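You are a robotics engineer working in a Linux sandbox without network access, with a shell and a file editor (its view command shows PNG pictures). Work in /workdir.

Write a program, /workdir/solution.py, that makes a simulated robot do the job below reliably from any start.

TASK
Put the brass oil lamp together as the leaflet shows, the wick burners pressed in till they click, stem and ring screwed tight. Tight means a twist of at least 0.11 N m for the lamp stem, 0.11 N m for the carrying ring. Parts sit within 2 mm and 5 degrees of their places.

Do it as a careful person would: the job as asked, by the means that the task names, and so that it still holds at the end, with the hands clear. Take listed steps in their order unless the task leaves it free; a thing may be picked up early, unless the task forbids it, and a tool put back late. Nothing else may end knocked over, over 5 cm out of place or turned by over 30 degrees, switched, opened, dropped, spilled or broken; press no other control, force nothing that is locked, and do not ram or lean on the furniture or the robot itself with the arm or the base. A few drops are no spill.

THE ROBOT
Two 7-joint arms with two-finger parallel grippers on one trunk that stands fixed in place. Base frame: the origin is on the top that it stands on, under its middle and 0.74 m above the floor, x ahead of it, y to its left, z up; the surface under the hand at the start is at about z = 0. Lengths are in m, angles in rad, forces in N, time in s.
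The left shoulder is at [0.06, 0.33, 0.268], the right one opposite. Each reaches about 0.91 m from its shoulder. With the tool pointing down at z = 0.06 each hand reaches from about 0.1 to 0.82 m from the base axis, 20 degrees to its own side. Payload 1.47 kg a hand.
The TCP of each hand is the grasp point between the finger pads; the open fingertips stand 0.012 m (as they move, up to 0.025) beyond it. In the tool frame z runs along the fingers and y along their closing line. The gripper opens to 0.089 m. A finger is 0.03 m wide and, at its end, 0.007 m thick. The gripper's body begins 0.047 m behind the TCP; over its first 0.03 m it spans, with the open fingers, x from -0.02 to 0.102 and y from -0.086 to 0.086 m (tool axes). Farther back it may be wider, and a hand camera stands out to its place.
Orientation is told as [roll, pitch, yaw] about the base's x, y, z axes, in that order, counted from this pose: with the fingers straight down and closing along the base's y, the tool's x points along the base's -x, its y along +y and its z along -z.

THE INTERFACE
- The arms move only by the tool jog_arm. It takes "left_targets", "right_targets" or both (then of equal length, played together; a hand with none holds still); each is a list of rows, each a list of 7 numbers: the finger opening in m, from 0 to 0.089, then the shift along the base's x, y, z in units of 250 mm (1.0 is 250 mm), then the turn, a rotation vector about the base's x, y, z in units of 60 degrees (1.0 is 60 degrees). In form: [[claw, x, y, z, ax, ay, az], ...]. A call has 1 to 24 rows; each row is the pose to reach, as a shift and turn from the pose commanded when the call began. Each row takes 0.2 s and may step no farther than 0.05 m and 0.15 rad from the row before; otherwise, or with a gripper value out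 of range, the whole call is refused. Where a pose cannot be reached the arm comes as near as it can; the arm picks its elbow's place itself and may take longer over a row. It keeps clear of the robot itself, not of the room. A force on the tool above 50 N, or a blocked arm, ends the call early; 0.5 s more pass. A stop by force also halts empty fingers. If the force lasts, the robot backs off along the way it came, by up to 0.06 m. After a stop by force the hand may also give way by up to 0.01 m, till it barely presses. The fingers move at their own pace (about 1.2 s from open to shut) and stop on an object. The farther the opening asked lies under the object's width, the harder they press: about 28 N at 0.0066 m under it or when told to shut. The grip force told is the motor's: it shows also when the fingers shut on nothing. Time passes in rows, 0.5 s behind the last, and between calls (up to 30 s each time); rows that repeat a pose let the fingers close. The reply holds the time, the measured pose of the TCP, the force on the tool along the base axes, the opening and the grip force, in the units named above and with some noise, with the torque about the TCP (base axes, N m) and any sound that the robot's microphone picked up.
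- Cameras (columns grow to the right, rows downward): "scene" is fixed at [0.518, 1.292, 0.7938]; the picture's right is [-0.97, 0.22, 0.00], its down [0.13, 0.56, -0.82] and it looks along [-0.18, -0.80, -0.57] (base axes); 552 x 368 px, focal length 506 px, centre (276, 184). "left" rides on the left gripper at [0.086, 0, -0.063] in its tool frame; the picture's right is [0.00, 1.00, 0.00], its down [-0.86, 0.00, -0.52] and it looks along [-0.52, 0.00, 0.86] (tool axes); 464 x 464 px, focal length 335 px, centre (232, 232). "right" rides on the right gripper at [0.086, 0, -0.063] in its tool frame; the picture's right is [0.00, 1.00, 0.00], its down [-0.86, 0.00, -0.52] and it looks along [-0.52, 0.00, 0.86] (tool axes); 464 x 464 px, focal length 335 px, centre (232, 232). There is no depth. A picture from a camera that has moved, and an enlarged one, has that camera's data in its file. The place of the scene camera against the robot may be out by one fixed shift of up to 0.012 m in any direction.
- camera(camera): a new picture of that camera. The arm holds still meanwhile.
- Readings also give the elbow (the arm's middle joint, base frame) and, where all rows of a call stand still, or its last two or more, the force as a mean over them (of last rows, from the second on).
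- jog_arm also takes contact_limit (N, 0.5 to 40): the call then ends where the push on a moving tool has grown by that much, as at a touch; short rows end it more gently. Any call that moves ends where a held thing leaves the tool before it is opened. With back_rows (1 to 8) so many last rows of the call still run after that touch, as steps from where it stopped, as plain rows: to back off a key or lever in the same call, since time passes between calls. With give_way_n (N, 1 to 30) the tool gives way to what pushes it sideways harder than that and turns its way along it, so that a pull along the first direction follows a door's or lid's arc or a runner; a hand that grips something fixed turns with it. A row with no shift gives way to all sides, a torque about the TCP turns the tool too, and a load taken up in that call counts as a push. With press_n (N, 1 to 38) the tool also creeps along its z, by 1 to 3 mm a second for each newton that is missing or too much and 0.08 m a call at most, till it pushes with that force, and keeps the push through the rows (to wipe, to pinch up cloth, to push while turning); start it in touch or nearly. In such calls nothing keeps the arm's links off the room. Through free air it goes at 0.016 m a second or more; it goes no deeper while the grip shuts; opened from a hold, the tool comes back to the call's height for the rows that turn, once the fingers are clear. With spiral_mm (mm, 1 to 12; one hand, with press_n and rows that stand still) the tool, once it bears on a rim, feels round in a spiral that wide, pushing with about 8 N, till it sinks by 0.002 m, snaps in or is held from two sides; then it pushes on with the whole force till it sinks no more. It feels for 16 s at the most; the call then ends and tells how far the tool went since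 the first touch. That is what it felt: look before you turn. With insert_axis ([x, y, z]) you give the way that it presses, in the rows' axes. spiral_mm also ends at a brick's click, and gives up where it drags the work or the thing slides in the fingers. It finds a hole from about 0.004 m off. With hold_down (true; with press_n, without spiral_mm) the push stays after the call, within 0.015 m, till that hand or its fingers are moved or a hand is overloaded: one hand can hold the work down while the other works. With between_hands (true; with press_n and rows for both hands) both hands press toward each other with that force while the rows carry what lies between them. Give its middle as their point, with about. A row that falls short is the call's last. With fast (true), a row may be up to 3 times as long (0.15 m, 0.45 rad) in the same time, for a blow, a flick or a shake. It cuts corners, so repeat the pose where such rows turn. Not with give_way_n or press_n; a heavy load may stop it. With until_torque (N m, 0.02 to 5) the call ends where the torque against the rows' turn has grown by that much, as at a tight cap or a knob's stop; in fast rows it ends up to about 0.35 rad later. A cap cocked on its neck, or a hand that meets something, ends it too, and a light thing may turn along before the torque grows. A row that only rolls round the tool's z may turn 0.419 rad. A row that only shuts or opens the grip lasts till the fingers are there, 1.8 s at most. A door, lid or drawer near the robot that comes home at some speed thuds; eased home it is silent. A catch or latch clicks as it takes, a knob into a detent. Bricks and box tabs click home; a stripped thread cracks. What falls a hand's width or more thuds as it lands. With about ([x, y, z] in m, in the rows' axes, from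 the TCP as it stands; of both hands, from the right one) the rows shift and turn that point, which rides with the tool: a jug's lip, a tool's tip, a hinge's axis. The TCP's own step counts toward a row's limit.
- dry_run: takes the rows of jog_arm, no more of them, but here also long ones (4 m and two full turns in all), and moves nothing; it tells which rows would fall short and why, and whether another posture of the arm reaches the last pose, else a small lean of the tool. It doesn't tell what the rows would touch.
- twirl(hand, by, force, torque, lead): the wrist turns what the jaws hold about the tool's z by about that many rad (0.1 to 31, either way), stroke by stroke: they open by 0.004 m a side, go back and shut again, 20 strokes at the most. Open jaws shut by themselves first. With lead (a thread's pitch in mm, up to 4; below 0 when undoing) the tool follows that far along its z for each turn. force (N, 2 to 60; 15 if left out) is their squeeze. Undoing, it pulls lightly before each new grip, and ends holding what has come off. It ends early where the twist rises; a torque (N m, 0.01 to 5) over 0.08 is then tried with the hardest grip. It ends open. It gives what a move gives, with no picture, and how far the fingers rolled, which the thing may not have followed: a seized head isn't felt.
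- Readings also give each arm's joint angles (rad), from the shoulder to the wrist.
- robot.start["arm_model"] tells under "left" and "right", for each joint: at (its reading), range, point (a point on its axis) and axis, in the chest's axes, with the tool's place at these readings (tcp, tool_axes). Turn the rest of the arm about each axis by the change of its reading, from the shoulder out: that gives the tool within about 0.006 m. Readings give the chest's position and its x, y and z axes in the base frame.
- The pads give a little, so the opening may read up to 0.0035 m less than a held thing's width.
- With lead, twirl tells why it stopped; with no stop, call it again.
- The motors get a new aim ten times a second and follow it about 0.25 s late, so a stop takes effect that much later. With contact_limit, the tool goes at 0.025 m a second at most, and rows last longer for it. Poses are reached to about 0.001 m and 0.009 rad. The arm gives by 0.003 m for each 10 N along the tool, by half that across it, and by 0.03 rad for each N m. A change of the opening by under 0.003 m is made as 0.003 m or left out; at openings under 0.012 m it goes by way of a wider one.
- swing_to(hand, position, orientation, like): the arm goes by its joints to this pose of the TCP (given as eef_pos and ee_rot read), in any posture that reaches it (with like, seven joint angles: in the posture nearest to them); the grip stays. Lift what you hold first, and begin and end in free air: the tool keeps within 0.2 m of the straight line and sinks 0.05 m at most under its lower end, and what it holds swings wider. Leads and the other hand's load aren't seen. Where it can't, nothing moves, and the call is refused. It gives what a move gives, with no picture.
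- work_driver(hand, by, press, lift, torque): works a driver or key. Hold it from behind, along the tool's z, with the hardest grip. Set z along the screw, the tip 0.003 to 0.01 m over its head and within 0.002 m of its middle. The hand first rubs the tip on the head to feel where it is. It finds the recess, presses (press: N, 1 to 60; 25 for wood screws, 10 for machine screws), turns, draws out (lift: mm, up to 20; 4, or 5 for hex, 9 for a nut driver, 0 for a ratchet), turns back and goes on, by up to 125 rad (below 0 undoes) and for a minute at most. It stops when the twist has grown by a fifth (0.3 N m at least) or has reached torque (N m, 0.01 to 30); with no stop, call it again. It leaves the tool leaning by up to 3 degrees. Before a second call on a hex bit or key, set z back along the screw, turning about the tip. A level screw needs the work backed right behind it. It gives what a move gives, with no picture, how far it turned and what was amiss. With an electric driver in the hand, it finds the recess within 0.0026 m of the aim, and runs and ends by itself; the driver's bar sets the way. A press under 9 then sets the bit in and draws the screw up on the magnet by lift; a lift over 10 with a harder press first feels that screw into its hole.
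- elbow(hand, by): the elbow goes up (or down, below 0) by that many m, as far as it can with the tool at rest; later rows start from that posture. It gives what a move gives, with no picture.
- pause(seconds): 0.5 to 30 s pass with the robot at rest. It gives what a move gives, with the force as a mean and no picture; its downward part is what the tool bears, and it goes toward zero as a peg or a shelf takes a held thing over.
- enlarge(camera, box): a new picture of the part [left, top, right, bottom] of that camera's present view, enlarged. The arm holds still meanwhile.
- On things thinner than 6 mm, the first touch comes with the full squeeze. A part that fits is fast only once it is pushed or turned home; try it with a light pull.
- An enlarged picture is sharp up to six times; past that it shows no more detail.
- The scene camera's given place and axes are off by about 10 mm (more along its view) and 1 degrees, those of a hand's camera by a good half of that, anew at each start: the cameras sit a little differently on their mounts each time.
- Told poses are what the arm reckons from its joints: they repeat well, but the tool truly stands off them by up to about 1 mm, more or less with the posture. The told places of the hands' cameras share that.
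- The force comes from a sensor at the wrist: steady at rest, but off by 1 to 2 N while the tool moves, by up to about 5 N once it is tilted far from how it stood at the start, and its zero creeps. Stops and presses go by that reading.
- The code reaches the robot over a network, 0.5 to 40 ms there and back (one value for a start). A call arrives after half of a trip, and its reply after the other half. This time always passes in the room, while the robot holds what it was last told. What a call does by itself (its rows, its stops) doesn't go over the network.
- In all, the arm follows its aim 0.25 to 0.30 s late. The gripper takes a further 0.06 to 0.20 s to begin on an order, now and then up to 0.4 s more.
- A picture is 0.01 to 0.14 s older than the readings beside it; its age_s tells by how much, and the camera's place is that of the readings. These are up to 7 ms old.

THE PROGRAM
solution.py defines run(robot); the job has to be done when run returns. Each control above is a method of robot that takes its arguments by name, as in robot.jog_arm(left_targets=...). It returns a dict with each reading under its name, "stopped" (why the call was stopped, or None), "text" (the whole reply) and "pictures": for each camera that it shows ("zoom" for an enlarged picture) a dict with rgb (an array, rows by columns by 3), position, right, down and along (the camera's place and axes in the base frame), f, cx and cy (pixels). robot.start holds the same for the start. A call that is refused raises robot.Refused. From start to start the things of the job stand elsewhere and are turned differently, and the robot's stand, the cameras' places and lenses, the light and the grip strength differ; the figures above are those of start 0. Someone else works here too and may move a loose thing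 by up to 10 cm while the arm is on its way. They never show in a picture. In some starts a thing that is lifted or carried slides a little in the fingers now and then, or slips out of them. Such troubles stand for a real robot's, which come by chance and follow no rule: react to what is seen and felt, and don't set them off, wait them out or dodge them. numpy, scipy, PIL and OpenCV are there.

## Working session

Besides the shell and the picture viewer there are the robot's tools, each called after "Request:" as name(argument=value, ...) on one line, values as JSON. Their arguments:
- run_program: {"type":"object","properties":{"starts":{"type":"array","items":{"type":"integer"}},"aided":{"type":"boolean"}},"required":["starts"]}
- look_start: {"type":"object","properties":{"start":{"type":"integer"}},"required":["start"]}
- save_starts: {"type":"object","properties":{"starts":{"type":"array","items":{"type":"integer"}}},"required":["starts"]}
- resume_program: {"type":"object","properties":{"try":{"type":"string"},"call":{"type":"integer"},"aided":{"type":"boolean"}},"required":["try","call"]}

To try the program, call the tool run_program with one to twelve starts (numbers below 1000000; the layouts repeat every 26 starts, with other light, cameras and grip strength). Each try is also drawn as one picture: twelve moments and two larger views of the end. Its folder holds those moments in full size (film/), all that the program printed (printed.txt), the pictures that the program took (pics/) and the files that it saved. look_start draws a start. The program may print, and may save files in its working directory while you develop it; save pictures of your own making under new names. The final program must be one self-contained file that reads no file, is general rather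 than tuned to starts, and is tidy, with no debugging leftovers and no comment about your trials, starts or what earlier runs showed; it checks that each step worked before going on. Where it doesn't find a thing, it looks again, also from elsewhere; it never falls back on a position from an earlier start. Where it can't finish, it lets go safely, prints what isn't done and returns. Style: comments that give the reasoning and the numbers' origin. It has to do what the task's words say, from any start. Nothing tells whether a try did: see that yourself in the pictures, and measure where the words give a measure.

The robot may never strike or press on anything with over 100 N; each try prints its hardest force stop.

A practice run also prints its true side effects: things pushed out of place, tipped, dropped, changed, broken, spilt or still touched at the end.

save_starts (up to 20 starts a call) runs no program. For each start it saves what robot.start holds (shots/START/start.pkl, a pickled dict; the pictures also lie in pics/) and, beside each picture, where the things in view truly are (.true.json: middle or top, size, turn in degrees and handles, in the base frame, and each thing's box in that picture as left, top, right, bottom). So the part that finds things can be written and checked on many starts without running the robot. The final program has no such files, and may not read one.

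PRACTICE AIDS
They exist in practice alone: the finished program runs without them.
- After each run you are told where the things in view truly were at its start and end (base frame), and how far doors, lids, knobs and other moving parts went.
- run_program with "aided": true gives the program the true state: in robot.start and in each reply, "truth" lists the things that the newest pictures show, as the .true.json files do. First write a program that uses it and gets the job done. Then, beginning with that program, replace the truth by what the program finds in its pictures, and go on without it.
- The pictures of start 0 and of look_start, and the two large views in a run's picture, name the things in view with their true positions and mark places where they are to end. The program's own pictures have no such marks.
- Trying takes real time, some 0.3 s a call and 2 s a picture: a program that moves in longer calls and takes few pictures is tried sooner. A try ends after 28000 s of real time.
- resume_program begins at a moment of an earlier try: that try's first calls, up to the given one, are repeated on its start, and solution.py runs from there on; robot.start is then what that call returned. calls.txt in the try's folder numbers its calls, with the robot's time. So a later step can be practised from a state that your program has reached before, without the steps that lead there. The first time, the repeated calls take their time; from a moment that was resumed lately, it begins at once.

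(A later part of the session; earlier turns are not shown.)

```bash
cd /workdir && wc -l src/*.py && cat src/50_motion.py
```

```text
   133 src/10_geometry.py
   154 src/20_parts.py
   214 src/30_arm.py
    68 src/40_world.py
   382 src/50_motion.py
   326 src/60_picture.py
   229 src/70_finding.py
   112 src/75_looking.py
   208 src/80_grips.py
   197 src/85_scout.py
   574 src/90_job.py
  2597 total
# ---------------------------------------------------------------- moving an arm

OPEN = 0.089
TRAVEL_GAP = 0.015
LOW_PARTS = 0.05        # hands travel above this height, in case a part has been moved under their way

JOINT_WEIGHTS = (1, 1, 0.8, 0.8, 0.4, 0.4, 0.15)      # roughly how far each joint moves the hand

Load = namedtuple("Load", "name grip width")       # a part in the hand; grip is its pose in the tool frame


class NoWay(Trouble):
    """No route was found, or a move was refused; the arm stands in free air."""


class Arm:
    def __init__(self, robot, hand, readings, world):
        self.robot, self.hand, self.readings, self.world = robot, hand, readings, world
        self.kin = Kinematics(robot.start["arm_model"][hand], np.array(robot.start["chest position"]))
        self.other = None
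        self.asked = OPEN              # the opening last asked for
        self.load = None
        self.clicks = 0                # heard during this arm's moves
        self.at_work = False           # it stands at the lamp, and must not be sent away
        self.parkings = []             # (posture, its balls) for standing out of the other arm's way
        self.aim, self.shunned, self.trail = None, [], []
        self.dice = np.random.default_rng(0)
        first = robot.start["pictures"][hand]
        self.camera = inv(self.pose) @ frame(np.c_[first["right"], first["down"], first["along"]], first["position"])
        self.f, self.size = first["f"], len(first["rgb"])
        self.mount = np.zeros(6)       # correction of the camera's told place and axes
        self.white = np.ones(3, np.float32)      # gains that take out the camera's colour cast

    # -- readings

    def call(self, control, **arguments):
        try:
            reply = getattr(self.robot, control)(**arguments)
        except self.robot.Refused as why:
            raise NoWay(f"the {self.hand} arm refused {control}: {why}") from None
        self.readings.update(reply)
        self.clicks += any(word in str(reply.get("heard")) for word in ("click", "snap"))
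        return reply

    def reading(self, name):
        return np.array(self.readings[f"{self.hand}_{name}"])

    @property
    def q(self):
        return self.reading("joint angles")

    @property
    def pose(self):
        R = Rotation.from_euler("xyz", self.reading("ee_rot")).as_matrix() @ tool_axes(0)
        return frame(R, self.reading("eef_pos"))

    @property
    def width(self):
        return float(self.reading("grip_width"))

    def force(self):
        self.call("pause", seconds=0.5)
        return self.reading("mean force")

    def twist(self, point):
        """The torque on the tool about the vertical through a point."""
        force = self.force()
        return (self.reading("moment") + np.cross(self.pose[:3, 3] - point, force))[2]

    # -- clearance

    def with_load(self, balls):
        if self.load:
            points = apply(self.load.grip, thinned(KIT[self.load.name].sparse, 0.016))
            balls = np.vstack([balls, np.c_[points, np.full(len(points), 0.012)]])
        return balls

    def body(self, q=None):
        """All the balls of this arm in one posture."""
        links = self.kin.links(self.q if q is None else q)
        hand = riding(links[:, 7:] @ self.kin.tool, self.with_load(hand_balls(self.width)))
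        return np.vstack([self.kin.balls(links)[0], hand[0]])

    def clearance(self, q, working=False, opening=None, planning=False):
        """Least gap of each posture to anything.  A working gripper's gap to things on the table
        is left to hand_gap.  In planning, the other arm is taken to make way if it can."""
        world, links, link = self.world, self.kin.links(q), ARM_BALLS[:, 0]
        arm, T = self.kin.balls(links), links[:, 7] @ self.kin.tool
        opening = self.width if opening is None else opening
        hand, guard = riding(T[:, None], self.with_load(hand_balls(opening))), riding(T[:, None], guard_balls(opening))

        def from_link(first):
            return np.concatenate([arm[:, link >= first], hand], 1)

        def gaps_to(balls):
            return np.minimum(ball_gaps(from_link(2), balls), ball_gaps(guard, balls) + TRAVEL_GAP)

        others = [b for _, b in self.other.parkings] if planning and self.other.can_make_way else [self.other.body()]
        gaps = [np.max([gaps_to(balls) for balls in others], 0),
                ball_gaps(from_link(2), POST),
                ball_gaps(guard, world.columns) + 0.012,
                ball_gaps(guard, arm[:, (link == 1) | (link == 2)]) + 0.02,
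                ball_gaps(from_link(5), arm[:, link <= 2]) + 0.008,       # the balls are about that much too large
                ball_gaps(hand, arm[:, (link == 3) | (link == 4)]) + 0.008,
                # swing_to takes some other posture if the elbow would end more than 0.03 m under the TCP,
                # and will not point the tool upward.
                self.kin.elbow(links)[:, 2] + 0.03 - T[:, 2, 3],
                0.25 * (0.3 - T[:, 2, 2])]
        if working:
            gaps += [world.distance(arm[:, link >= 1]), world.wall_distance(hand)]
        else:
            gaps += [world.distance(from_link(1)), (hand[..., 2] - hand[..., 3]).min(1) - LOW_PARTS]
        return np.min(gaps, 0)

    def shun(self):
        """Makes the posture last aimed at dearer, so that a retry goes about it differently."""
        self.shunned += [] if self.aim is None else [self.aim]
        self.aim = None

    def distaste(self, q):
        """It is highest for the same posture, and still high for the same pose of the tool."""
        if not self.shunned:
            return 0
        tools = self.kin.tool_pose(q).reshape(q.shape[:-1] + (16,))
        return sum(np.exp(-(norm((q - p) * JOINT_WEIGHTS) / 0.25) ** 2)
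                   + np.exp(-(norm(tools - self.kin.tool_pose(p).ravel()) / 0.12) ** 2) for p in self.shunned)

    # -- travel by the joints

    def waypoint(self, start, goal, n):
        """A posture to try in round n: somewhere above the straight way, or drawn in as when parked,
        or one that the arm came by."""
        if n % 5 == 4 and n // 5 < len(self.trail):
            return self.trail[-1 - n // 5]
        middle = start + self.dice.random() * (goal - start) + [0, -0.2, 0, -0.2, 0, 0, 0]
        q = self.dice.normal(middle, min(0.2 + n / 50, 1.2) * self.dice.uniform(0.4, 1))
        if n > 20 and n % 5 < 2:
            q[[1, 3, 4, 5]] = self.dice.normal([-0.7 * np.cos(q[2]), 2.1, 0, 1.7], 0.25)
        return np.clip(q, self.kin.low + 0.1, self.kin.high - 0.1)

    def over_table(self, q):
        return on_plan(self.world.top, self.kin.tool_pose(q)[:, :3, 3]) > 0

    def route(self, goal, room=TRAVEL_GAP, rounds=600, over_table=False):
        """Postures to pass on a clear way to the goal: two trees are grown toward each other.
        A load is kept over the table if that can be done."""
        start = self.q
        if self.load and not over_table and self.over_table([start, goal]).all():
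            with suppress(NoWay):
                return self.route(goal, room, rounds // 2, True)
        ends = self.clearance(np.array([start, goal]))

        def advance(a, b):
            """The postures from a toward b as far as they are clear, and whether that is all the way."""
            q = np.linspace(a, b, int(np.abs(b - a).max() / 0.04) + 2)
            # An end that stands close to something may be left and reached, with a growing gap.
            need = np.minimum(*(g - 0.003 + 0.03 * norm(q - e) for g, e in zip(ends, (start, goal))))
            for first in range(0, len(q), 16):
                clear = self.clearance(q[first:first + 16]) >= need[first:first + 16].clip(None, room)
                if over_table:
                    clear &= self.over_table(q[first:first + 16])
                if not clear.all():
                    return q[:first + clear.argmin()], False
            return q, True

        def shortened(path):
            last = next((i for i in range(len(path) - 1, 1, -1) if advance(path[0], path[i])[1]), 1)
            return [path[last]] + (shortened(path[last:]) if last < len(path) - 1 else [])

        if advance(start, goal)[1]:
            return [goal]
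        trees = [[start]], [[goal]]
        for n in range(rounds):
            target = self.waypoint(start, goal, n)
            for tree in trees[::1 if n % 2 else -1]:
                path = min(tree, key=lambda p: norm((p[-1] - target) * JOINT_WEIGHTS) + 0.1 * len(p))
                q, arrived = advance(path[-1], target)
                q = q if arrived else q[:-4]
                if len(q) < 3 or self.kin.strain(q[-1:])[0] > 1.2:
                    break
                target = q[-1]
                tree.append(path + [target])
            else:
                if arrived:
                    return shortened(trees[0][-1] + trees[1][-1][-2::-1])
        raise NoWay(f"no clear way for the {self.hand} arm")

    def swing(self, goal, depth=0):
        """One straight stretch in joint space, cut up where swing_to would not take it whole."""
        start = self.q
        way = self.kin.tool_pose(np.linspace(start, goal, 15))
        p = way[:, :3, 3]
        if depth > 2 or (norm(p - np.linspace(p[0], p[-1], 15)).max() < 0.15 and p[:, 2].min() > p[[0, -1], 2].min() - 0.03):
            angles = roll_pitch_yaw(way[-1, :3, :3] @ tool_axes(0))
            try:
                reply = self.call("swing_to", hand=self.hand, position=p[-1].tolist(),
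                                  orientation=angles.tolist(), like=goal.tolist())
            except NoWay:
                if depth > 4 or np.abs(goal - start).max() < 0.12:
                    raise
            else:
                if reply["stopped"]:
                    raise Trouble(f"the {self.hand} arm was stopped: {reply['stopped']}")
                if norm(self.body() - self.body(goal)).max() > 0.05:
                    raise NoWay(f"the {self.hand} arm took another posture")
                return
        self.swing((start + goal) / 2, depth + 1)
        self.swing(goal, depth + 1)

    def go(self, goal):
        """If the robot will not take a route, one with more room is tried from where it got to."""
        if np.abs(goal - self.q).max() < 0.01:
            return
        if self.clearance(goal, working=True)[0] > 0.004:
            for room in (TRAVEL_GAP, 2 * TRAVEL_GAP):
                route = self.route(goal, room)
                with suppress(NoWay):
                    for q in route:
                        self.trail.append(self.q)
                        self.swing(q)
                    return
        raise NoWay(f"the {self.hand} arm cannot go there")

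    def choose_parkings(self):
        """Drawn in and turned to its own side as far as the wall allows.  The shoulder bulges over
        things that lie near the base, so there is one posture for each way that it may point."""
        side = np.sign(self.kin.shoulder[1])
        choices = grid(np.radians([125, 90, 55, 10, -25, -45]), np.radians([0, 90, 180, 270]), [0.14, 0.06])
        q, owner = self.kin.postures([frame(tool_axes(side * out + yaw), self.kin.shoulder + 0.26 * level(side * out) + up * EZ)
                                      for out, yaw, up in choices], self.q)
        room, strain = self.clearance(q), self.kin.strain(q)
        costs = strain + np.maximum(0, 0.05 - room) / 0.01 + np.abs(choices[owner] - (1.4, 0, 0.14)) @ (1, 0, 5) + 0.1 * np.abs(q[:, 6])
        tried = []
        for i in np.argsort(costs):
            if room[i] > 0.025 and strain[i] < 1 and all(abs(wrap(q[i, 0] - p[0])) > 0.9 for p, _ in self.parkings) \
                    and all(norm(q[i, :3] - p[:3]) > 0.8 for p in tried):
                tried.append(q[i])
                with suppress(NoWay):
                    self.route(q[i], rounds=80)
                    self.parkings.append((q[i], self.body(q[i])))

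    @property
    def can_make_way(self):
        return bool(self.parkings) and not self.load and not self.at_work

    def make_room(self, postures, ample=False):
        """Has the other arm go to a near parking place, if it is in the way of any of these postures."""
        needed, other = np.vstack([self.body(q) for q in postures]), self.other

        def room(balls):
            return min(ball_gaps(needed, balls), 0.25 if ample else 0.08)

        present = room(other.body())
        if other.can_make_way and (ample or present < 0.04):
            for q, balls in sorted(other.parkings, key=lambda p: 0.003 * norm(p[0] - other.q) - room(p[1])):
                with suppress(NoWay):
                    return other.go(q) if room(balls) > present else None
            raise NoWay(f"the {other.hand} arm cannot make way")

    def travel(self, postures):
        """Goes to the last of the postures, once there is room for all of them."""
        self.aim = postures[-1]
        self.make_room(postures)
        try:
            self.go(postures[-1])
        except NoWay:
            self.make_room([*postures, *np.linspace(self.q, postures[-1], 5)], ample=True)
            self.go(postures[-1])

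    def postures_along(self, poses):
        return self.follow(self.q[None], [T[None] for T in poses])[0][0]

    def follow(self, q, poses):
        """The postures that the tool's straight way through the poses leads to from each of q."""
        steps, good = [q], np.ones(len(q), bool)
        for goals in poses:
            q, arrived = self.kin.solve(goals, q, 8)
            good &= arrived & (np.abs(q - steps[-1]).max(1) < 1.0)
            steps.append(q)
        return np.stack(steps, 1), good

    def best_postures(self, ways, opening):
        """For each way (equally long lists of tool poses): its cost, and its postures; the cost is
        infinite where the arm cannot go that way."""
        ways = np.array(ways)
        costs, best = np.full(len(ways), np.inf), np.zeros(ways.shape[:2] + (7,))
        q, owner = self.kin.postures(ways[:, 0], self.q)
        if len(q):
            q, good = self.follow(q, ways[owner, 1:].swapaxes(0, 1))
            flat = q.reshape(-1, 7)
            room = self.clearance(flat, True, opening, planning=True).reshape(len(q), -1).min(1)
            strain = self.kin.strain(flat).reshape(len(q), -1).max(1)
            cost = (strain ** 2 + strain ** 6 + (np.maximum(0, 0.045 - room) / 0.028) ** 3
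                    + 0.08 * norm((q[:, -1] - self.q) * JOINT_WEIGHTS) + self.kin.oddness(q[:, 0]) + self.distaste(q[:, -1]))
            for i in np.flatnonzero(good & (room > 0.008) & (strain < 1.2)):
                if cost[i] < costs[owner[i]]:
                    costs[owner[i]], best[owner[i]] = cost[i], q[i]
        return costs, best

    # -- straight moves of the tool

    def way_to(self, goal):
        here = self.pose
        return goal[:3, 3] - here[:3, 3], rotvec(goal[:3, :3] @ here[:3, :3].T)

    def rows(self, stages):
        return {f"{self.hand}_targets": [[self.asked, *(shift / 0.25).tolist(), *(turn / (60 * DEG)).tolist()]
                                         for shift, turn in stages]}

    def jog(self, shift=(0, 0, 0), turn=(0, 0, 0), step=0.02, turn_step=0.12, rest=0, **options):
        """Shift and turn from the present aim, in even rows; rest adds rows that stand still."""
        shift, turn = np.array(shift, float), np.array(turn, float)
        count = max(1, int(np.ceil(max(norm(shift) / step, norm(turn) / turn_step))))
        done = 0
        while True:
            n = min(count - done, 24 - rest)
            shares = np.r_[1:n + 1, [n] * rest] / count
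            reply = self.call("jog_arm", **self.rows((s * shift, s * turn) for s in shares), **options)
            done += n
            if reply["stopped"] or done == count:
                return reply

    def move(self, goal, **options):
        """Straight to a pose in free air."""
        for _ in range(2):
            reply = self.jog(*self.way_to(goal), **options)
            if reply["stopped"]:
                raise Trouble(f"the {self.hand} arm was stopped: {reply['stopped']}")
            distance, angle = gap(self.pose, goal)
            if distance < 2.5 * MM and angle < 1.2 * DEG:
                return
        raise Trouble(f"the {self.hand} arm fell short by {distance / MM:.0f} mm")

    def check_way(self, *poses):
        """Asks the robot beforehand, since it would swerve from a straight way to keep clear of itself."""
        ends = [np.zeros((2, 3))] + [self.way_to(T) for T in poses]
        stages = [stage for a, b in zip(ends, ends[1:]) for stage in np.linspace(a, b, 5)[1:]]
        if "fall short" in self.robot.dry_run(**self.rows(stages))["text"]:
            raise NoWay(f"the {self.hand} arm cannot go straight there")

    def zero_in(self, goal):
        """Nearer than move gets it.  A joint that reverses jumps by up to a millimetre, so the
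        sideways error is taken out by halves."""
        self.move(goal, contact_limit=4)
        for _ in range(4):
            error = (goal - self.pose)[:3, 3] * (1, 1, 0)
            if norm(error) > 0.35 * MM:
                self.jog(error / 2)

    def lower(self, height, limit, step=5 * MM, up=EZ):
        """Straight down to a height, or till the push has grown by limit; gives the way that is left."""
        self.jog((height - self.pose[2, 3]) * up, step=step, contact_limit=limit)
        return self.pose[2, 3] - height

    def grip(self, opening):
        self.asked = float(np.clip(opening, 0, OPEN))
        self.jog(rest=1)

    @property
    def holding(self):
        """The pads give by up to 3.5 mm."""
        return bool(self.load) and self.width > self.load.width - min(7 * MM, 0.7 * self.load.width)

    def withdraw(self):
        """Straight out from among things, till the arm is free to swing: upward with a load,
        else along the fingers or upward, whichever leaves more room."""
        self.at_work = False
        here, boxes = self.pose, hand_boxes(self.width)
        points = self.world.points(apply(here, 0.015 * EZ))
        lengths = np.arange(0, 0.23, 0.01)
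        best = (-np.inf, None)
        for way in [EZ] if self.load else [-here[:3, 2], unit(EZ - here[:3, 2]), EZ]:
            q = self.postures_along([shifted(here, way * d) for d in lengths[1:]])
            room = self.clearance(q)
            possible = np.minimum.accumulate((self.clearance(q, True) > min(0.004, room[0])) & (self.kin.slack(q) > 0.02))
            merit = np.where(possible, np.minimum(room, 0.022), -1) - 0.01 * lengths
            length = lengths[merit.argmax()]
            tightest = min(hand_gap(shifted(here, way * d), boxes, points) for d in np.arange(0.004, length + 0.005, 0.004))
            best = max(best, (merit.max() + 10 * min(tightest, 3 * MM), way * length), key=lambda b: b[0])
        if norm(best[1]):
            self.jog(best[1], step=0.012)
```

```bash
cd /workdir && cat src/30_arm.py && cat dev/sw2.py
```

```text
# ---------------------------------------------------------------- arm model

def chain(link, a, b, radius, count):
    return [(link, *point, radius) for point in np.linspace(a, b, count)]


# Balls that cover the links as they show in the scene pictures: (joints that move the
# ball, x, y, z from the shoulder with all readings at zero, radius).
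ARM_BALLS = np.array(
    chain(0, (0, 0, -0.11), (0, 0, -0.065), 0.051, 2)
    + chain(1, (0, 0, 0), (0, -0.06, 0), 0.062, 2)
    + chain(2, (0, -0.06, 0.06), (0, -0.05, 0.11), 0.058, 2)
    + chain(2, (0, 0, 0.12), (0, 0, 0.19), 0.056, 2)
    + chain(3, (0.025, 0, 0.245), (0.052, 0, 0.293), 0.058, 2)
    + chain(4, (0.052, 0.065, 0.293), (-0.025, 0.06, 0.38), 0.054, 3)
    + chain(4, (-0.025, 0.01, 0.41), (-0.025, 0, 0.47), 0.052, 2)
    + chain(5, (-0.025, 0.025, 0.51), (-0.025, 0.05, 0.635), 0.048, 4)
    + chain(6, (-0.025, 0, 0.635), (-0.1, 0, 0.66), 0.052, 3)
    + chain(6, (-0.101, 0, 0.71), (-0.101, 0, 0.71), 0.046, 1))


class Kinematics:
    """One arm's joints as screws, taken from the start's arm model."""

    def __init__(self, model, chest):
        points = np.array(model["point"] + [model["tcp"]]) + chest
        axes = unit(np.array(model["axis"] + model["tool_axes"]))
        for i, reading in enumerate(model["at"]):
            R = rot(-axes[i] * reading)
            points[i + 1:] = (points[i + 1:] - points[i]) @ R.T + points[i]
            axes[i + 1:] = axes[i + 1:] @ R.T
        self.points, self.axes = points, axes
        self.shoulder = points[0]
        self.tool = frame(rot(rotvec(axes[7:].T)), points[7])
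        self.low, self.high = np.array(model["range"]).T
        self.cross = [np.cross(np.eye(3), a) for a in axes[:7]]
        self.sense = axes[0, 2]
        # A stock of easy postures with the hand low over the table, to start searches from.
        q = np.random.default_rng(0).uniform(self.low, self.high, (50000, 7)) * (0, 1, 1, 1, 1, 1, 0)
        q = np.vstack([q * (1, 1, share, 1, 1, 1, 1) for share in (1, 0.5, -0.4)])
        q = np.vstack([self.usable(batch) for batch in np.array_split(q, 30)])
        headings, rest = self.bearing(self.tool_pose(q))
        q[:, 0] = -self.sense * headings
        self.stock, self.stock_index = q, cKDTree(rest)

    def usable(self, q):
        links = self.links(q)
        T, elbow = links[:, 7] @ self.tool, self.elbow(links)[:, 2]
        q = q[(T[:, 2, 2] < 0.3) & (T[:, 2, 3] > -0.06) & (T[:, 2, 3] < elbow + 0.03) & (elbow > 0.2)]
        return q[self.strain(q) < 1.1]

    def links(self, q):
        """For n postures, the motion of each link from its zero pose: n x 8 x 4 x 4."""
        q = np.atleast_2d(q)
        out = np.tile(np.eye(4), (len(q), 8, 1, 1))
        step = out[:, 0].copy()
        for i, K in enumerate(self.cross):
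            angle = q[:, i, None, None]
            R = np.eye(3) + np.sin(angle) * K + (1 - np.cos(angle)) * (K @ K)
            step[:, :3, :3], step[:, :3, 3] = R, self.points[i] - R @ self.points[i]
            out[:, i + 1] = out[:, i] @ step
        return out

    def tool_pose(self, q):
        return self.links(q)[:, 7] @ self.tool

    def balls(self, links):
        at_zero = ARM_BALLS[:, 1:] * [1, np.sign(self.shoulder[1]), 1, 1] + np.r_[self.shoulder, 0]
        return riding(links[:, ARM_BALLS[:, 0].astype(int)], at_zero)

    def elbow(self, links):
        return links[:, 3, :3] @ np.r_[self.points[3], 1]

    def jacobian(self, links):
        """Tool speed for each joint's speed; turns are weighed with a 0.3 m lever."""
        R, p = links[:, :7, :3, :3], links[:, :7, :3, 3]
        axes = np.einsum("njab,jb->nja", R, self.axes[:7])
        points = np.einsum("njab,jb->nja", R, self.points[:7]) + p
        tcp = (links[:, 7] @ self.tool)[:, None, :3, 3]
        return np.concatenate([np.cross(axes, tcp - points), 0.3 * axes], 2).transpose(0, 2, 1)

    def solve(self, goals, seeds, rounds):
        """Damped least squares from each seed to its goal: the postures, and which arrived."""
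        q = np.atleast_2d(seeds).astype(float)
        goals = np.broadcast_to(goals, (len(q), 4, 4))
        busy = np.arange(len(q))
        for _ in range(rounds):
            links = self.links(q[busy])
            T, goal = links[:, 7] @ self.tool, goals[busy]
            error = np.c_[goal[:, :3, 3] - T[:, :3, 3],
                          0.3 * rotvec(goal[:, :3, :3] @ T[:, :3, :3].transpose(0, 2, 1))]
            far = norm(error) > 1e-4
            busy, error = busy[far], error[far]
            if not len(busy):
                break
            J = self.jacobian(links[far])
            damping = (1e-5 + 0.02 * norm(error) ** 2)[:, None, None] * np.eye(6)
            step = (J.transpose(0, 2, 1) @ np.linalg.solve(J @ J.transpose(0, 2, 1) + damping, error[..., None]))[..., 0]
            q[busy] += step / np.maximum(1, np.abs(step).max(1) / 0.7)[:, None]
        arrived = np.ones(len(q), bool)
        arrived[busy] = False
        return q, arrived

    def bearing(self, tools):
        """Splits tool poses into the wrist's heading from the shoulder, and what neither the first
        nor the last joint changes."""
        wrist = tools[:, :3, 3] - 0.25 * tools[:, :3, 2] - self.shoulder
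        out, z = unit(wrist * (1, 1, 0)), 0.25 * tools[:, :3, 2]
        return heading(wrist.T), np.c_[norm(wrist[:, :2]), wrist[:, 2], (z * out).sum(1), np.cross(out, z)[:, 2], z[:, 2]]

    def postures(self, goals, present, count=16):
        """Postures for each goal, solved from the present one and from the nearest ones in stock.
        Gives the postures and the goal that each belongs to."""
        goals = np.array(goals)
        headings, rest = self.bearing(goals)
        seeds = self.stock[self.stock_index.query(rest, count)[1]]
        seeds[..., 0] += self.sense * headings[:, None]
        seeds[:, -1] = present
        owner = np.repeat(np.arange(len(goals)), count)
        seeds, goals = seeds.reshape(-1, 7), goals[owner]
        offset = self.tool_pose(seeds)[:, :3, :3].transpose(0, 2, 1) @ goals[:, :3, :3]
        seeds[:, 6] += self.sense * np.arctan2(offset[:, 1, 0] - offset[:, 0, 1], offset[:, 0, 0] + offset[:, 1, 1])
        q, arrived = self.solve(goals, seeds, 12)
        centre = (self.low + self.high) / 2
        q = wrap(q - centre) + centre
        keep = arrived & (self.slack(q) > 0.05)
        return q[keep], owner[keep]

    def slack(self, q):
        return np.minimum(q - self.low, self.high - q).min(-1)

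    def oddness(self, q):
        """A mild cost for leaving the usual way to stand, with the elbow up and the wrist bent down."""
        return 1.5 * np.maximum(0, 0.45 - self.elbow(self.links(q))[:, 2]) + 0.3 * ramp(np.abs(q[:, [2, 4]]), 1.4, 2.4).sum(1)

    def strain(self, q):
        """0 for an easy posture; 1 at 0.1 rad from a joint's end, or close to a singularity.  It is higher
        still with the wrist bent backward, where swing_to tends to refuse or to take another posture."""
        least = np.linalg.svd(self.jacobian(self.links(q)), compute_uv=False)[:, -1]
        backward = 1.3 * ramp(-q[:, 5], -0.2, 0.3) * ramp(np.cos(q[:, 4]), 0, 0.5)
        return norm(np.c_[np.maximum(0, 0.4 - self.slack(q)) / 0.3, np.maximum(0, 0.09 - least) / 0.05, backward])


def fingertip(opening):
    """How far the fingertips stand beyond the TCP: they swing on 55 mm links, from 12 mm
    when open to 25 mm at most."""
    return np.sqrt(0.055 ** 2 - (opening / 2 - 0.009) ** 2) - 0.030


def hand_boxes(opening, shut_to=None):
    """The gripper as boxes (low corner, high corner) in the tool frame, measured from pictures
    taken by the other hand.  With shut_to they cover the fingers' way to that opening."""
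    inner, half = (opening if shut_to is None else shut_to) / 2, opening / 2
    tip, short = max(fingertip(opening), fingertip(2 * inner)), fingertip(opening)
    finger = [[(-0.015, inner, short - 0.041), (0.015, half + 0.007, tip)],
              [(-0.009, inner + 0.007, short - 0.041), (0.009, half + 0.015, tip - 0.009)],
              [(-0.014, inner + 0.003, short - 0.055), (0.014, half + 0.024, tip - 0.040)],
              [(-0.014, 0.008 + 0.4 * inner, -0.078), (0.014, min(half + 0.053, 0.087), tip - 0.053)]]
    other = [[(a[0], -b[1], a[2]), (b[0], -a[1], b[2])] for a, b in finger]
    body = [[(-0.024, -0.053, -0.080), (0.024, 0.053, -0.047)],
            [(-0.039, -0.053, -0.160), (0.039, 0.053, -0.080)],
            [(-0.057, -0.030, -0.121), (-0.030, 0.030, -0.081)],   # the box opposite the camera
            [(0.075, -0.014, -0.100), (0.112, 0.014, -0.064)],     # the camera
            [(0.035, -0.006, -0.135), (0.080, 0.006, -0.090)]]     # its bracket
    return np.array(finger + other + body)


def box_corners(box):
    return np.array(list(itertools.product(*box.T)))


def box_distance(boxes, points):
    """Least distance of the points from the boxes; below 0 inside."""
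    if not len(points):
        return 1.0
    out = np.maximum(boxes[:, None, 0] - points, points - boxes[:, None, 1])
    return (norm(np.maximum(out, 0)) + np.minimum(out.max(-1), 0)).min()


def box_entry(box, eye, rays):
    """How far along each ray from the eye the box begins, in ray lengths; infinite for a miss."""
    ends = (box - eye)[:, None] / np.where(np.abs(rays) < 1e-9, 1e-9, rays)
    enter, leave = ends.min(0).max(1), ends.max(0).min(1)
    return np.where((enter < leave) & (enter > 0), enter, np.inf)


def hand_balls(opening):
    """A coarser cover of the gripper, for travel: (x, y, z, radius) in the tool frame."""
    half = opening / 2
    fingers = [(0, s * y, z, r) for s in (-1, 1) for y, z, r in
               ((half + 0.004, 0.008, 0.021), (half + 0.01, -0.02, 0.02), (half + 0.027, -0.05, 0.024))]
    body = [(0, y, z, r) for y in (-0.022, 0.022) for z, r in ((-0.075, 0.038), (-0.125, 0.044))]
    return np.array(fingers + body + [(-0.035, 0, -0.1, 0.036), (0.094, 0, -0.082, 0.024), (0.06, 0, -0.11, 0.02)])


def guard_balls(opening):
    """The wider cover that the robot keeps off its own body, to about 8 mm, as probed with dry_run."""
    fingers = [(0, s * y, z, r) for s in (-1, 1) for y, z, r in ((opening / 2 + 0.02, -0.003, 0.042), (0.07, -0.033, 0.04))]
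    return np.array(fingers + [(-0.005, 0, -0.096, 0.069), (0.086, 0, -0.096, 0.048)])


def riding(T, balls):
    """The balls moved by each of n sets of poses (n x 1 or n x one for each ball): n x balls x 4."""
    centres = (T[..., :3, :3] * balls[:, None, :3]).sum(-1) + T[..., :3, 3]
    return np.concatenate([centres, np.broadcast_to(balls[:, 3:], centres[..., :1].shape)], -1)


def ball_gaps(sets, others):
    """Least gap between each of n sets of balls and other balls (the same for all, or n sets)."""
    a, b = sets[..., :3], others[..., :3]
    squares = (a ** 2).sum(-1)[..., None] + (b ** 2).sum(-1)[..., None, :] - 2 * a @ b.swapaxes(-1, -2)
    return (np.sqrt(np.maximum(squares, 0)) - sets[..., 3:] - others[..., None, :, 3]).min((-1, -2))


import sys,pickle,glob
exec(''.join(open(f).read() for f in sorted(glob.glob('/workdir/src/*.py'))[:6]))
np.set_printoptions(precision=2,suppress=True,linewidth=220)
import os
class K0(Kinematics):
    def usable(s,q): return q[:2]
rows=[];W=World([np.array([.06,.33,0]),np.array([.06,-.33,0])])
if os.path.exists('/tmp/rows.pkl') and 'fresh' not in sys.argv: rows,K=pickle.load(open('/tmp/rows.pkl','rb'))
else:
  K=None
  for f in sorted(glob.glob('/workdir/runs/*/swings.pkl')):
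    try: m,ch,SW=pickle.load(open(f,'rb'))
    except Exception: continue
    K=K or {h:K0(m[h],np.array(ch)) for h in HANDS}
    for s in SW:
        if s['control']!='swing_to':continue
        s['run']=f.split('/')[-2];k=K[s['hand']];ok=K['left' if s['hand']=='right' else 'right']
        s['dq']=np.abs(s['q1']-s['like']).max() if s['q1'] is not None else 9
        def body(k,q,w):
            L=k.links(q);T=L[:,7]@k.tool
            return k.balls(L),riding(T[:,None],hand_balls(w)),riding(T[:,None],guard_balls(w)),T[0],k.elbow(L)[0]
        arm,hand,guard,T,el=body(k,s['like'],s['w']);oa,oh,og,_,_=body(ok,s['oq'],0.089);link=ARM_BALLS[:,0]
        fl=lambda n:np.concatenate([arm[:,link>=n],hand],1);ob=np.vstack([oa[0],oh[0]])
        s['g']=np.array([ball_gaps(fl(2),ob)[0],ball_gaps(guard,ob)[0],ball_gaps(fl(0),og[0])[0],ball_gaps(guard,og[0])[0],ball_gaps(fl(2),POST)[0],ball_gaps(guard,W.columns)[0],ball_gaps(guard,arm[:,(link==1)|(link==2)])[0],ball_gaps(fl(5),arm[:,link<=2])[0],ball_gaps(hand,arm[:,(link==3)|(link==4)])[0],el[2]+0.03-T[2,3]])*1e3
        s['T']=T;s['el']=el;s['strain']=k.strain(s['like'][None])[0];s['sv']=np.linalg.svd(k.jacobian(k.links(s['like']))[0],compute_uv=False)[-1];s['slack']=k.slack(s['like'])
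        rows.append(s)
  pickle.dump((rows,K),open('/tmp/rows.pkl','wb'))
def show(s): print(s['run'][:3]+s['run'][9:],s['n'],s['hand'][0],'dq%.1f'%s['dq'],'S' if s.get('stopped') else '',s['like'],np.round(s['g']).astype(int),'st%.1f sv%.3f'%(s['strain'],s['sv']),np.round(s['T'][:3,3]*1e3).astype(int),np.round(s['el']*1e3).astype(int),'tz%.2f'%s['T'][2,2])
LAB=[f'L{int(l)}.{i}' for i,l in enumerate(ARM_BALLS[:,0])]+[f'G{i}' for i in range(6)]
def cover(k,q,w):
    L=k.links(q);T=L[:,7]@k.tool
    return np.concatenate([k.balls(L),riding(T[:,None],guard_balls(w))],1)
_w={}
for s in rows:
    _w[s['run'],s['hand']]=s['w'];s.setdefault('ow',_w.get((s['run'],'left' if s['hand']=='right' else 'right'),0.089))
def pathgaps(s,n=25):
    k=K[s['hand']];ok=K['left' if s['hand']=='right' else 'right'];link=np.r_[ARM_BALLS[:,0],[7]*6]
    q=np.linspace(s['q0'],s['like'] if s['q1'] is None or s['stopped'] else s['q1'],n)
    c=cover(k,q,s['w']);o=cover(ok,s['oq'],s['ow'])[0]
    A=(link>=1)&(link<7);G=link==7
    return np.array([ball_gaps(c[:,A],o[~G]),ball_gaps(c[:,G],o[~G]),ball_gaps(c[:,A],o[G]),ball_gaps(c[:,G],o[G]),ball_gaps(c[:,A],POST),ball_gaps(c[:,G],POST),ball_gaps(c[:,G],W.columns),ball_gaps(c[:,G],c[:,(link==1)|(link==2)]),ball_gaps(c[:,(link==5)|(link==6)],c[:,link<=2])])*1e3
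CAT='L-L G-L L-G G-G L-post G-post G-col G-up L5-L2'.split()
```

```bash
cd /workdir && cat src/85_scout.py && cat src/40_world.py
```

```text
# ---------------------------------------------------------------- knowing where things are

YAWS = np.arange(0, 360, 15) * DEG


def look_round(arm):
    """Five pictures all round, by turning the wrist alone."""
    q, pictures = arm.q, []
    for q[6] in np.linspace(2.5, -2.5, 5) * (1 if q[6] > 0 else -1):
        with suppress(NoWay):
            arm.swing(q)
        pictures.append(snap(arm))
    return pictures


def spun(T, yaws):
    return [T @ frame(rot(EZ * yaw)) for yaw in yaws]


class Scout:
    """Keeps the world's poses true, by sending the hands' cameras to look."""

    def __init__(self, world, arms):
        self.world, self.arms = world, arms
        self.built = ["foot"]          # what the lamp consists of so far
        self.last_seen = {}            # where to begin the search for a part that is missing

    @property
    def free_arms(self):
        return [arm for arm in self.arms if not arm.load]

    def survey(self):
        """Pictures from well above the tallest thing, then a first map and the cameras' true mounts."""
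        world = self.world
        for arm in self.arms:
            arm.jog((0.42 - arm.pose[2, 3]) * EZ, step=0.03)
        pictures = [p for arm in self.arms for p in look_round(arm)]
        with suppress(Trouble):
            find_leaflet(pictures, world)
        for arm in sorted(self.arms, key=lambda a: a.pose[1, 3] * a.kin.shoulder[1]):
            station = (0.27, 0.48 * arm.kin.shoulder[1], 0.33)      # between the bases, where the arms hid the table
            costs, q = arm.best_postures([[frame(tool_axes(yaw), station)] for yaw in (0, 3)], OPEN)
            with suppress(NoWay):
                arm.go(q[costs.argmin(), 0] if np.isfinite(costs).any() else arm.q)
        pictures += [p for arm in self.arms for p in look_round(arm)]
        for arm in self.arms:
            balance_colours(pictures, arm)
        find_leaflet(pictures, world)
        for picture in pictures:
            hide_leaflet(picture, world)
        find_table_top(pictures, world)
        calibrate_on_foot(pictures, world)
        find_boards(pictures, world)
        doubtful = []
        for name in list(KIT)[1:]:
            guesses = [T for score, T in likely_poses(name, pictures, world)[:3] if score > 0]
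            fit = best_fit(KIT[name], guesses, pictures, world.pieces()) if guesses else None
            if fit and fit.quality > 0.4:
                world.poses[name] = fit.pose
            if not fit or fit.quality < CREDIBLE:
                doubtful.append(name)
        for arm in self.arms:
            arm.choose_parkings()
        self.calibrate(pictures)
        for name in doubtful:
            with suppress(Trouble):        # it is sought again when its turn comes
                self.locate(name)

    def calibrate(self, pictures):
        """Close views of the foot's rim from four sides fix each mount to about half a millimetre."""
        foot, close = self.world.poses["foot"], []
        for arm in self.arms:
            own = []
            for slants in ((8,), (35,), (45, 55), (25,)):
                with suppress(NoWay):
                    own.append(look([arm], [apply(foot, FOOT.sparse)], slants, own[-2:]))
            close += own
        fit = refine([Fit(FOOT.pieces, foot, ON_TABLE)], pictures + close, calibrate=True)
        self.world.poses["foot"] = fit.pose
        if np.mean([fit.support.get(p, 0) > 2 * FEW for p in close]) < 0.8 and pictures:
            self.locate_lamp()
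            self.calibrate([])

    def examine(self, name, guess):
        """Close pictures from two or three sides; tells whether the part is there."""
        shape, pictures = KIT[name], []
        colours = {colour for colour, _ in shape.pieces} - {"pale", "steel"}
        for slants in ((35, 50) if shape is STEM else (8, 22), (40, 52), (25, 45)):
            points = apply(guess, shape.sparse)
            pictures.append(look(self.free_arms, [points], slants, pictures, margin=0.016))
            if sum(pictures[-1].shows(colour, points).mean() for colour in colours) < 0.05:
                return False
            if len(pictures) > 1:
                fit = recognise(name, guess, pictures, self.world)
                sunk = apply(fit.pose, shape.corners)[:, 2].min() < -5 * MM
                if fit.quality > CREDIBLE and sum(n > FEW for n in fit.support.values()) > 1 and not sunk:
                    self.world.poses[name] = fit.pose
                    return True
                guess = fit.pose if fit.quality > 0.4 else guess
        return False

    def locate(self, name):
        """Measures a loose part where it was; if it is gone, searches the table from there outward."""
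        world, shape = self.world, KIT[name]
        if name in world.poses:
            self.last_seen[name] = apply(world.poses[name], shape.middle)
            if self.examine(name, world.poses[name]):
                return
            del world.poses[name]
        hints = [self.last_seen[name]] if name in self.last_seen else world.bases       # the arms hide most
        unseen = PLAN[::5, ::5][world.top[::5, ::5] > 0] + 0.015 * EZ
        unseen = unseen[np.argsort(np.min([norm(unseen - hint) for hint in hints], 0))]
        pictures, tried = [], []
        while len(unseen) and len(pictures) < 50:
            away = norm(unseen - unseen[0])
            patch, unseen = unseen[away < 0.17], unseen[away > 0.05]
            with suppress(NoWay):
                first = look(self.free_arms, [patch], (10, 25, 40), margin=0.04)
                pictures += [first, look(self.free_arms, [patch], (10, 25, 40), [first], margin=0.04)]
                unseen = unseen[sum(p.sees(unseen) for p in pictures) < 2]
                for score, T in likely_poses(name, pictures[-6:], world)[:9]:
                    spot = apply(T, shape.middle)
                    if score > 0.03 and all(norm(spot - s) > 0.03 for s in tried):
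                        tried.append(spot)
                        if self.examine(name, T):
                            return
        raise Trouble(f"the {shape.name} was not found")

    def shift_lamp(self, by):
        for name in self.built:
            self.world.poses[name] = shifted(self.world.poses[name], by * (1, 1, 0))

    def locate_lamp(self):
        before = self.world.poses["foot"]
        try:
            self.locate("foot")
            by = self.world.poses["foot"][:3, 3] - before[:3, 3]
        finally:
            self.world.poses["foot"] = before
        self.shift_lamp(by)

    def measure(self, arm, name, guesses, stiffness, target, point):
        """Fits a part and the piece of the lamp that it goes on (at point) to the same pictures: one by the
        working arm as it stands and more by the other.  The arms' errors then cancel between the two,
        and both poses come out as the working arm reckons them.  Gives the part's pose."""
        world, shape, base = self.world, KIT[name], self.world.poses[target]
        seat = apply(base, KIT[target].sparse)
        subjects = [apply(guesses[0], shape.sparse), seat[norm(seat - point) < (0.05 if target == "stem" else 0.085)]]
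        if target == "stem":
            subjects[1] = subjects[1][subjects[1][:, 2] > max(apply(world.poses[n], KIT[n].corners)[:, 2].max()
                                                              for n in self.built if n != "stem") - 0.025]
        model, rest = KIT[target].pieces, world.pieces([name, target])
        if target == "stem" and "shield" in self.built:
            # Its sleeve would be mistaken for the little that is left of the stem, so the two are fitted as one.
            *wing, sleeve = placed(SHIELD.pieces, world.poses["shield"])
            model, rest = model + placed([sleeve], inv(base)), world.pieces([name, target, "shield"]) + wing
        pictures = [snap(arm, np.vstack(subjects), 0.008) if arm else look(self.arms, subjects, (45, 60, 75))]
        telling = pictures
        for slants in ((55, 70), (45, 60, 75), (35, 55, 80)):
            pictures.append(look([arm.other] if arm else self.arms, subjects, slants, telling))
            lamp = first_good(model, spun(base, [0, *YAWS[1:8]] if target == "font" else [0]), pictures,
                              freedom((20, 20, 1.5), (1, 1, 20) if target == "font" else 0.05),
                              rest + placed(shape.pieces, guesses[0]))
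            part = first_good(shape.pieces, guesses, pictures, stiffness, rest + placed(lamp.pieces, lamp.pose))
            lamp.others, lamp.pivot = rest + placed(shape.pieces, part.pose), apply(inv(lamp.pose), point)
            part.pivot = np.zeros(3)
            refine([part, lamp], pictures, (4, 3, 2, 2, 1.4, 1, 0.7, 0.5), anchor=arm and pictures[0])
            if min(part.quality, lamp.quality) > 0.6 and part.spread < 0.13 * MM * len(pictures):
                by = apply(lamp.pose, lamp.pivot * EZ) - apply(base, lamp.pivot * EZ)
                self.shift_lamp(by)
                if target == "font":
                    world.poses[target] = shifted(lamp.pose, -by * EZ)
                return shifted(part.pose, -by * EZ)
            telling = pictures if pictures[0] in lamp.support else pictures[1:]
        if lamp.quality < 0.6:
            raise LampLost("the lamp is not where it was")
        raise Misplaced(f"the {shape.name} is not as expected")


class LampLost(Trouble):
    """The pictures do not show the lamp at its place."""


class Misplaced(Trouble):
    """They show the lamp, but not the part as it should be."""


def first_good(pieces, guesses, pictures, stiffness, others):
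    """The fit from the first guess that leads to a plain match, else the best."""
    fits = []
    for T in guesses:
        fits.append(refine([Fit(pieces, T, stiffness, others)], pictures))
        if fits[-1].quality > SURE:
            break
    return max(fits, key=lambda fit: fit.quality)

# ---------------------------------------------------------------- what stands in the way

def bar(back, half_width, fronts):
    """A block along x, from (x of its front, height) pairs."""
    return slices("steel", [np.array([(x, -half_width, z), (x, half_width, z), (back, half_width, z), (back, -half_width, z)])
                            for x, z in fronts])


# The robot's fixed parts, measured from pictures: the mast of the camera post as balls (x, y, z, radius),
# the socket and clamp that it stands in, and an arm's base with its cable plugs.
POST = np.array([(*p, 0.026) for p in np.linspace((-0.01, 0, 0.1), (-0.15, 0, 0.7), 18)] + [(-0.14, 0, 0.77, 0.08)])
POST_BASE = lathe("steel", [(50, 0), (50, 45), (36, 75)]) + bar(-130, 26, [(55, 45), (82, 106)])
ARM_BASE = lathe("steel", [(63, 0), (63, 8), (49, 135)]) + bar(-100, 25, [(-40, 10), (-40, 50)])


class World:
    """Where the parts and the furniture were last seen."""

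    def __init__(self, bases):
        self.poses = {}                        # parts that are not in a hand
        self.bases = bases                     # where the arms stand on the table
        self.stand = POST_BASE + [piece for base in bases for piece in placed(ARM_BASE, frame(p=base))]
        self.stand_points = thinned(np.vstack([skin(points, 4 * MM) for _, points in self.stand]), 3 * MM)
        self.columns = np.array([(*base[:2], z, 0.046) for base in bases for z in np.arange(0, 0.21, 0.025)])
        self.furniture = self.stand_points     # joined by points on the leaflet and the boards
        self.leaflet = None
        self.boards = []
        self.top = None                        # map of the table top
        self.wall = (EX, 0.62)                 # (normal, distance), until the leaflet is seen
        self._tree = (None, None)

    def pieces(self, without=()):
        return [piece for name, T in self.poses.items() if name not in without for piece in placed(KIT[name].pieces, T)]

    def points(self, near, without=()):
        """Points on everything that a hand at this place could touch, dense where its fingers are."""
        clouds = [apply(T, KIT[name].cloud) for name, T in self.poses.items() if name not in without]
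        return graded(np.vstack(clouds + [self.furniture]), near)

    def tree(self):
        key = (len(self.furniture), [(name, T.tobytes()) for name, T in self.poses.items()])
        if key != self._tree[0]:
            clouds = [apply(T, KIT[name].sparse) for name, T in self.poses.items()]
            self._tree = (key, cKDTree(thinned(np.vstack(clouds + [self.furniture, -EZ]), 0.007)))
        return self._tree[1]

    def distance(self, sets):
        """Least gap between each set of balls and the parts, furniture, table and wall."""
        things = self.tree().query(sets[..., :3], distance_upper_bound=0.11)[0]
        return np.minimum((np.minimum(things, sets[..., 2]) - sets[..., 3]).min(1), self.wall_distance(sets))

    def wall_distance(self, sets):
        """Strings of chillies and garlic hang on it from 0.68 m upward, and stand out by 0.12 m."""
        hung = 0.12 * ramp(sets[..., 2] + sets[..., 3], 0.58, 0.7)
        return (self.wall[1] - hung - sets @ np.r_[self.wall[0], 1]).min(1)


def graded(points, near):
    away = norm(points - near)
    return np.vstack([points[away < 0.025], thinned(points[(away >= 0.025) & (away < 0.06)], 3 * MM),
                      thinned(points[(away >= 0.06) & (away < 0.26)], 6 * MM)])


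def hand_gap(tool, boxes, points):
    """Finer than World.distance, for work close to things: the gripper's gap to the points."""
    close = inside(apply(inv(tool), points), boxes[:, 0].min(0) - 0.012, boxes[:, 1].max(0) + 0.012)
    return min(box_distance(boxes, close), 0.012)
```

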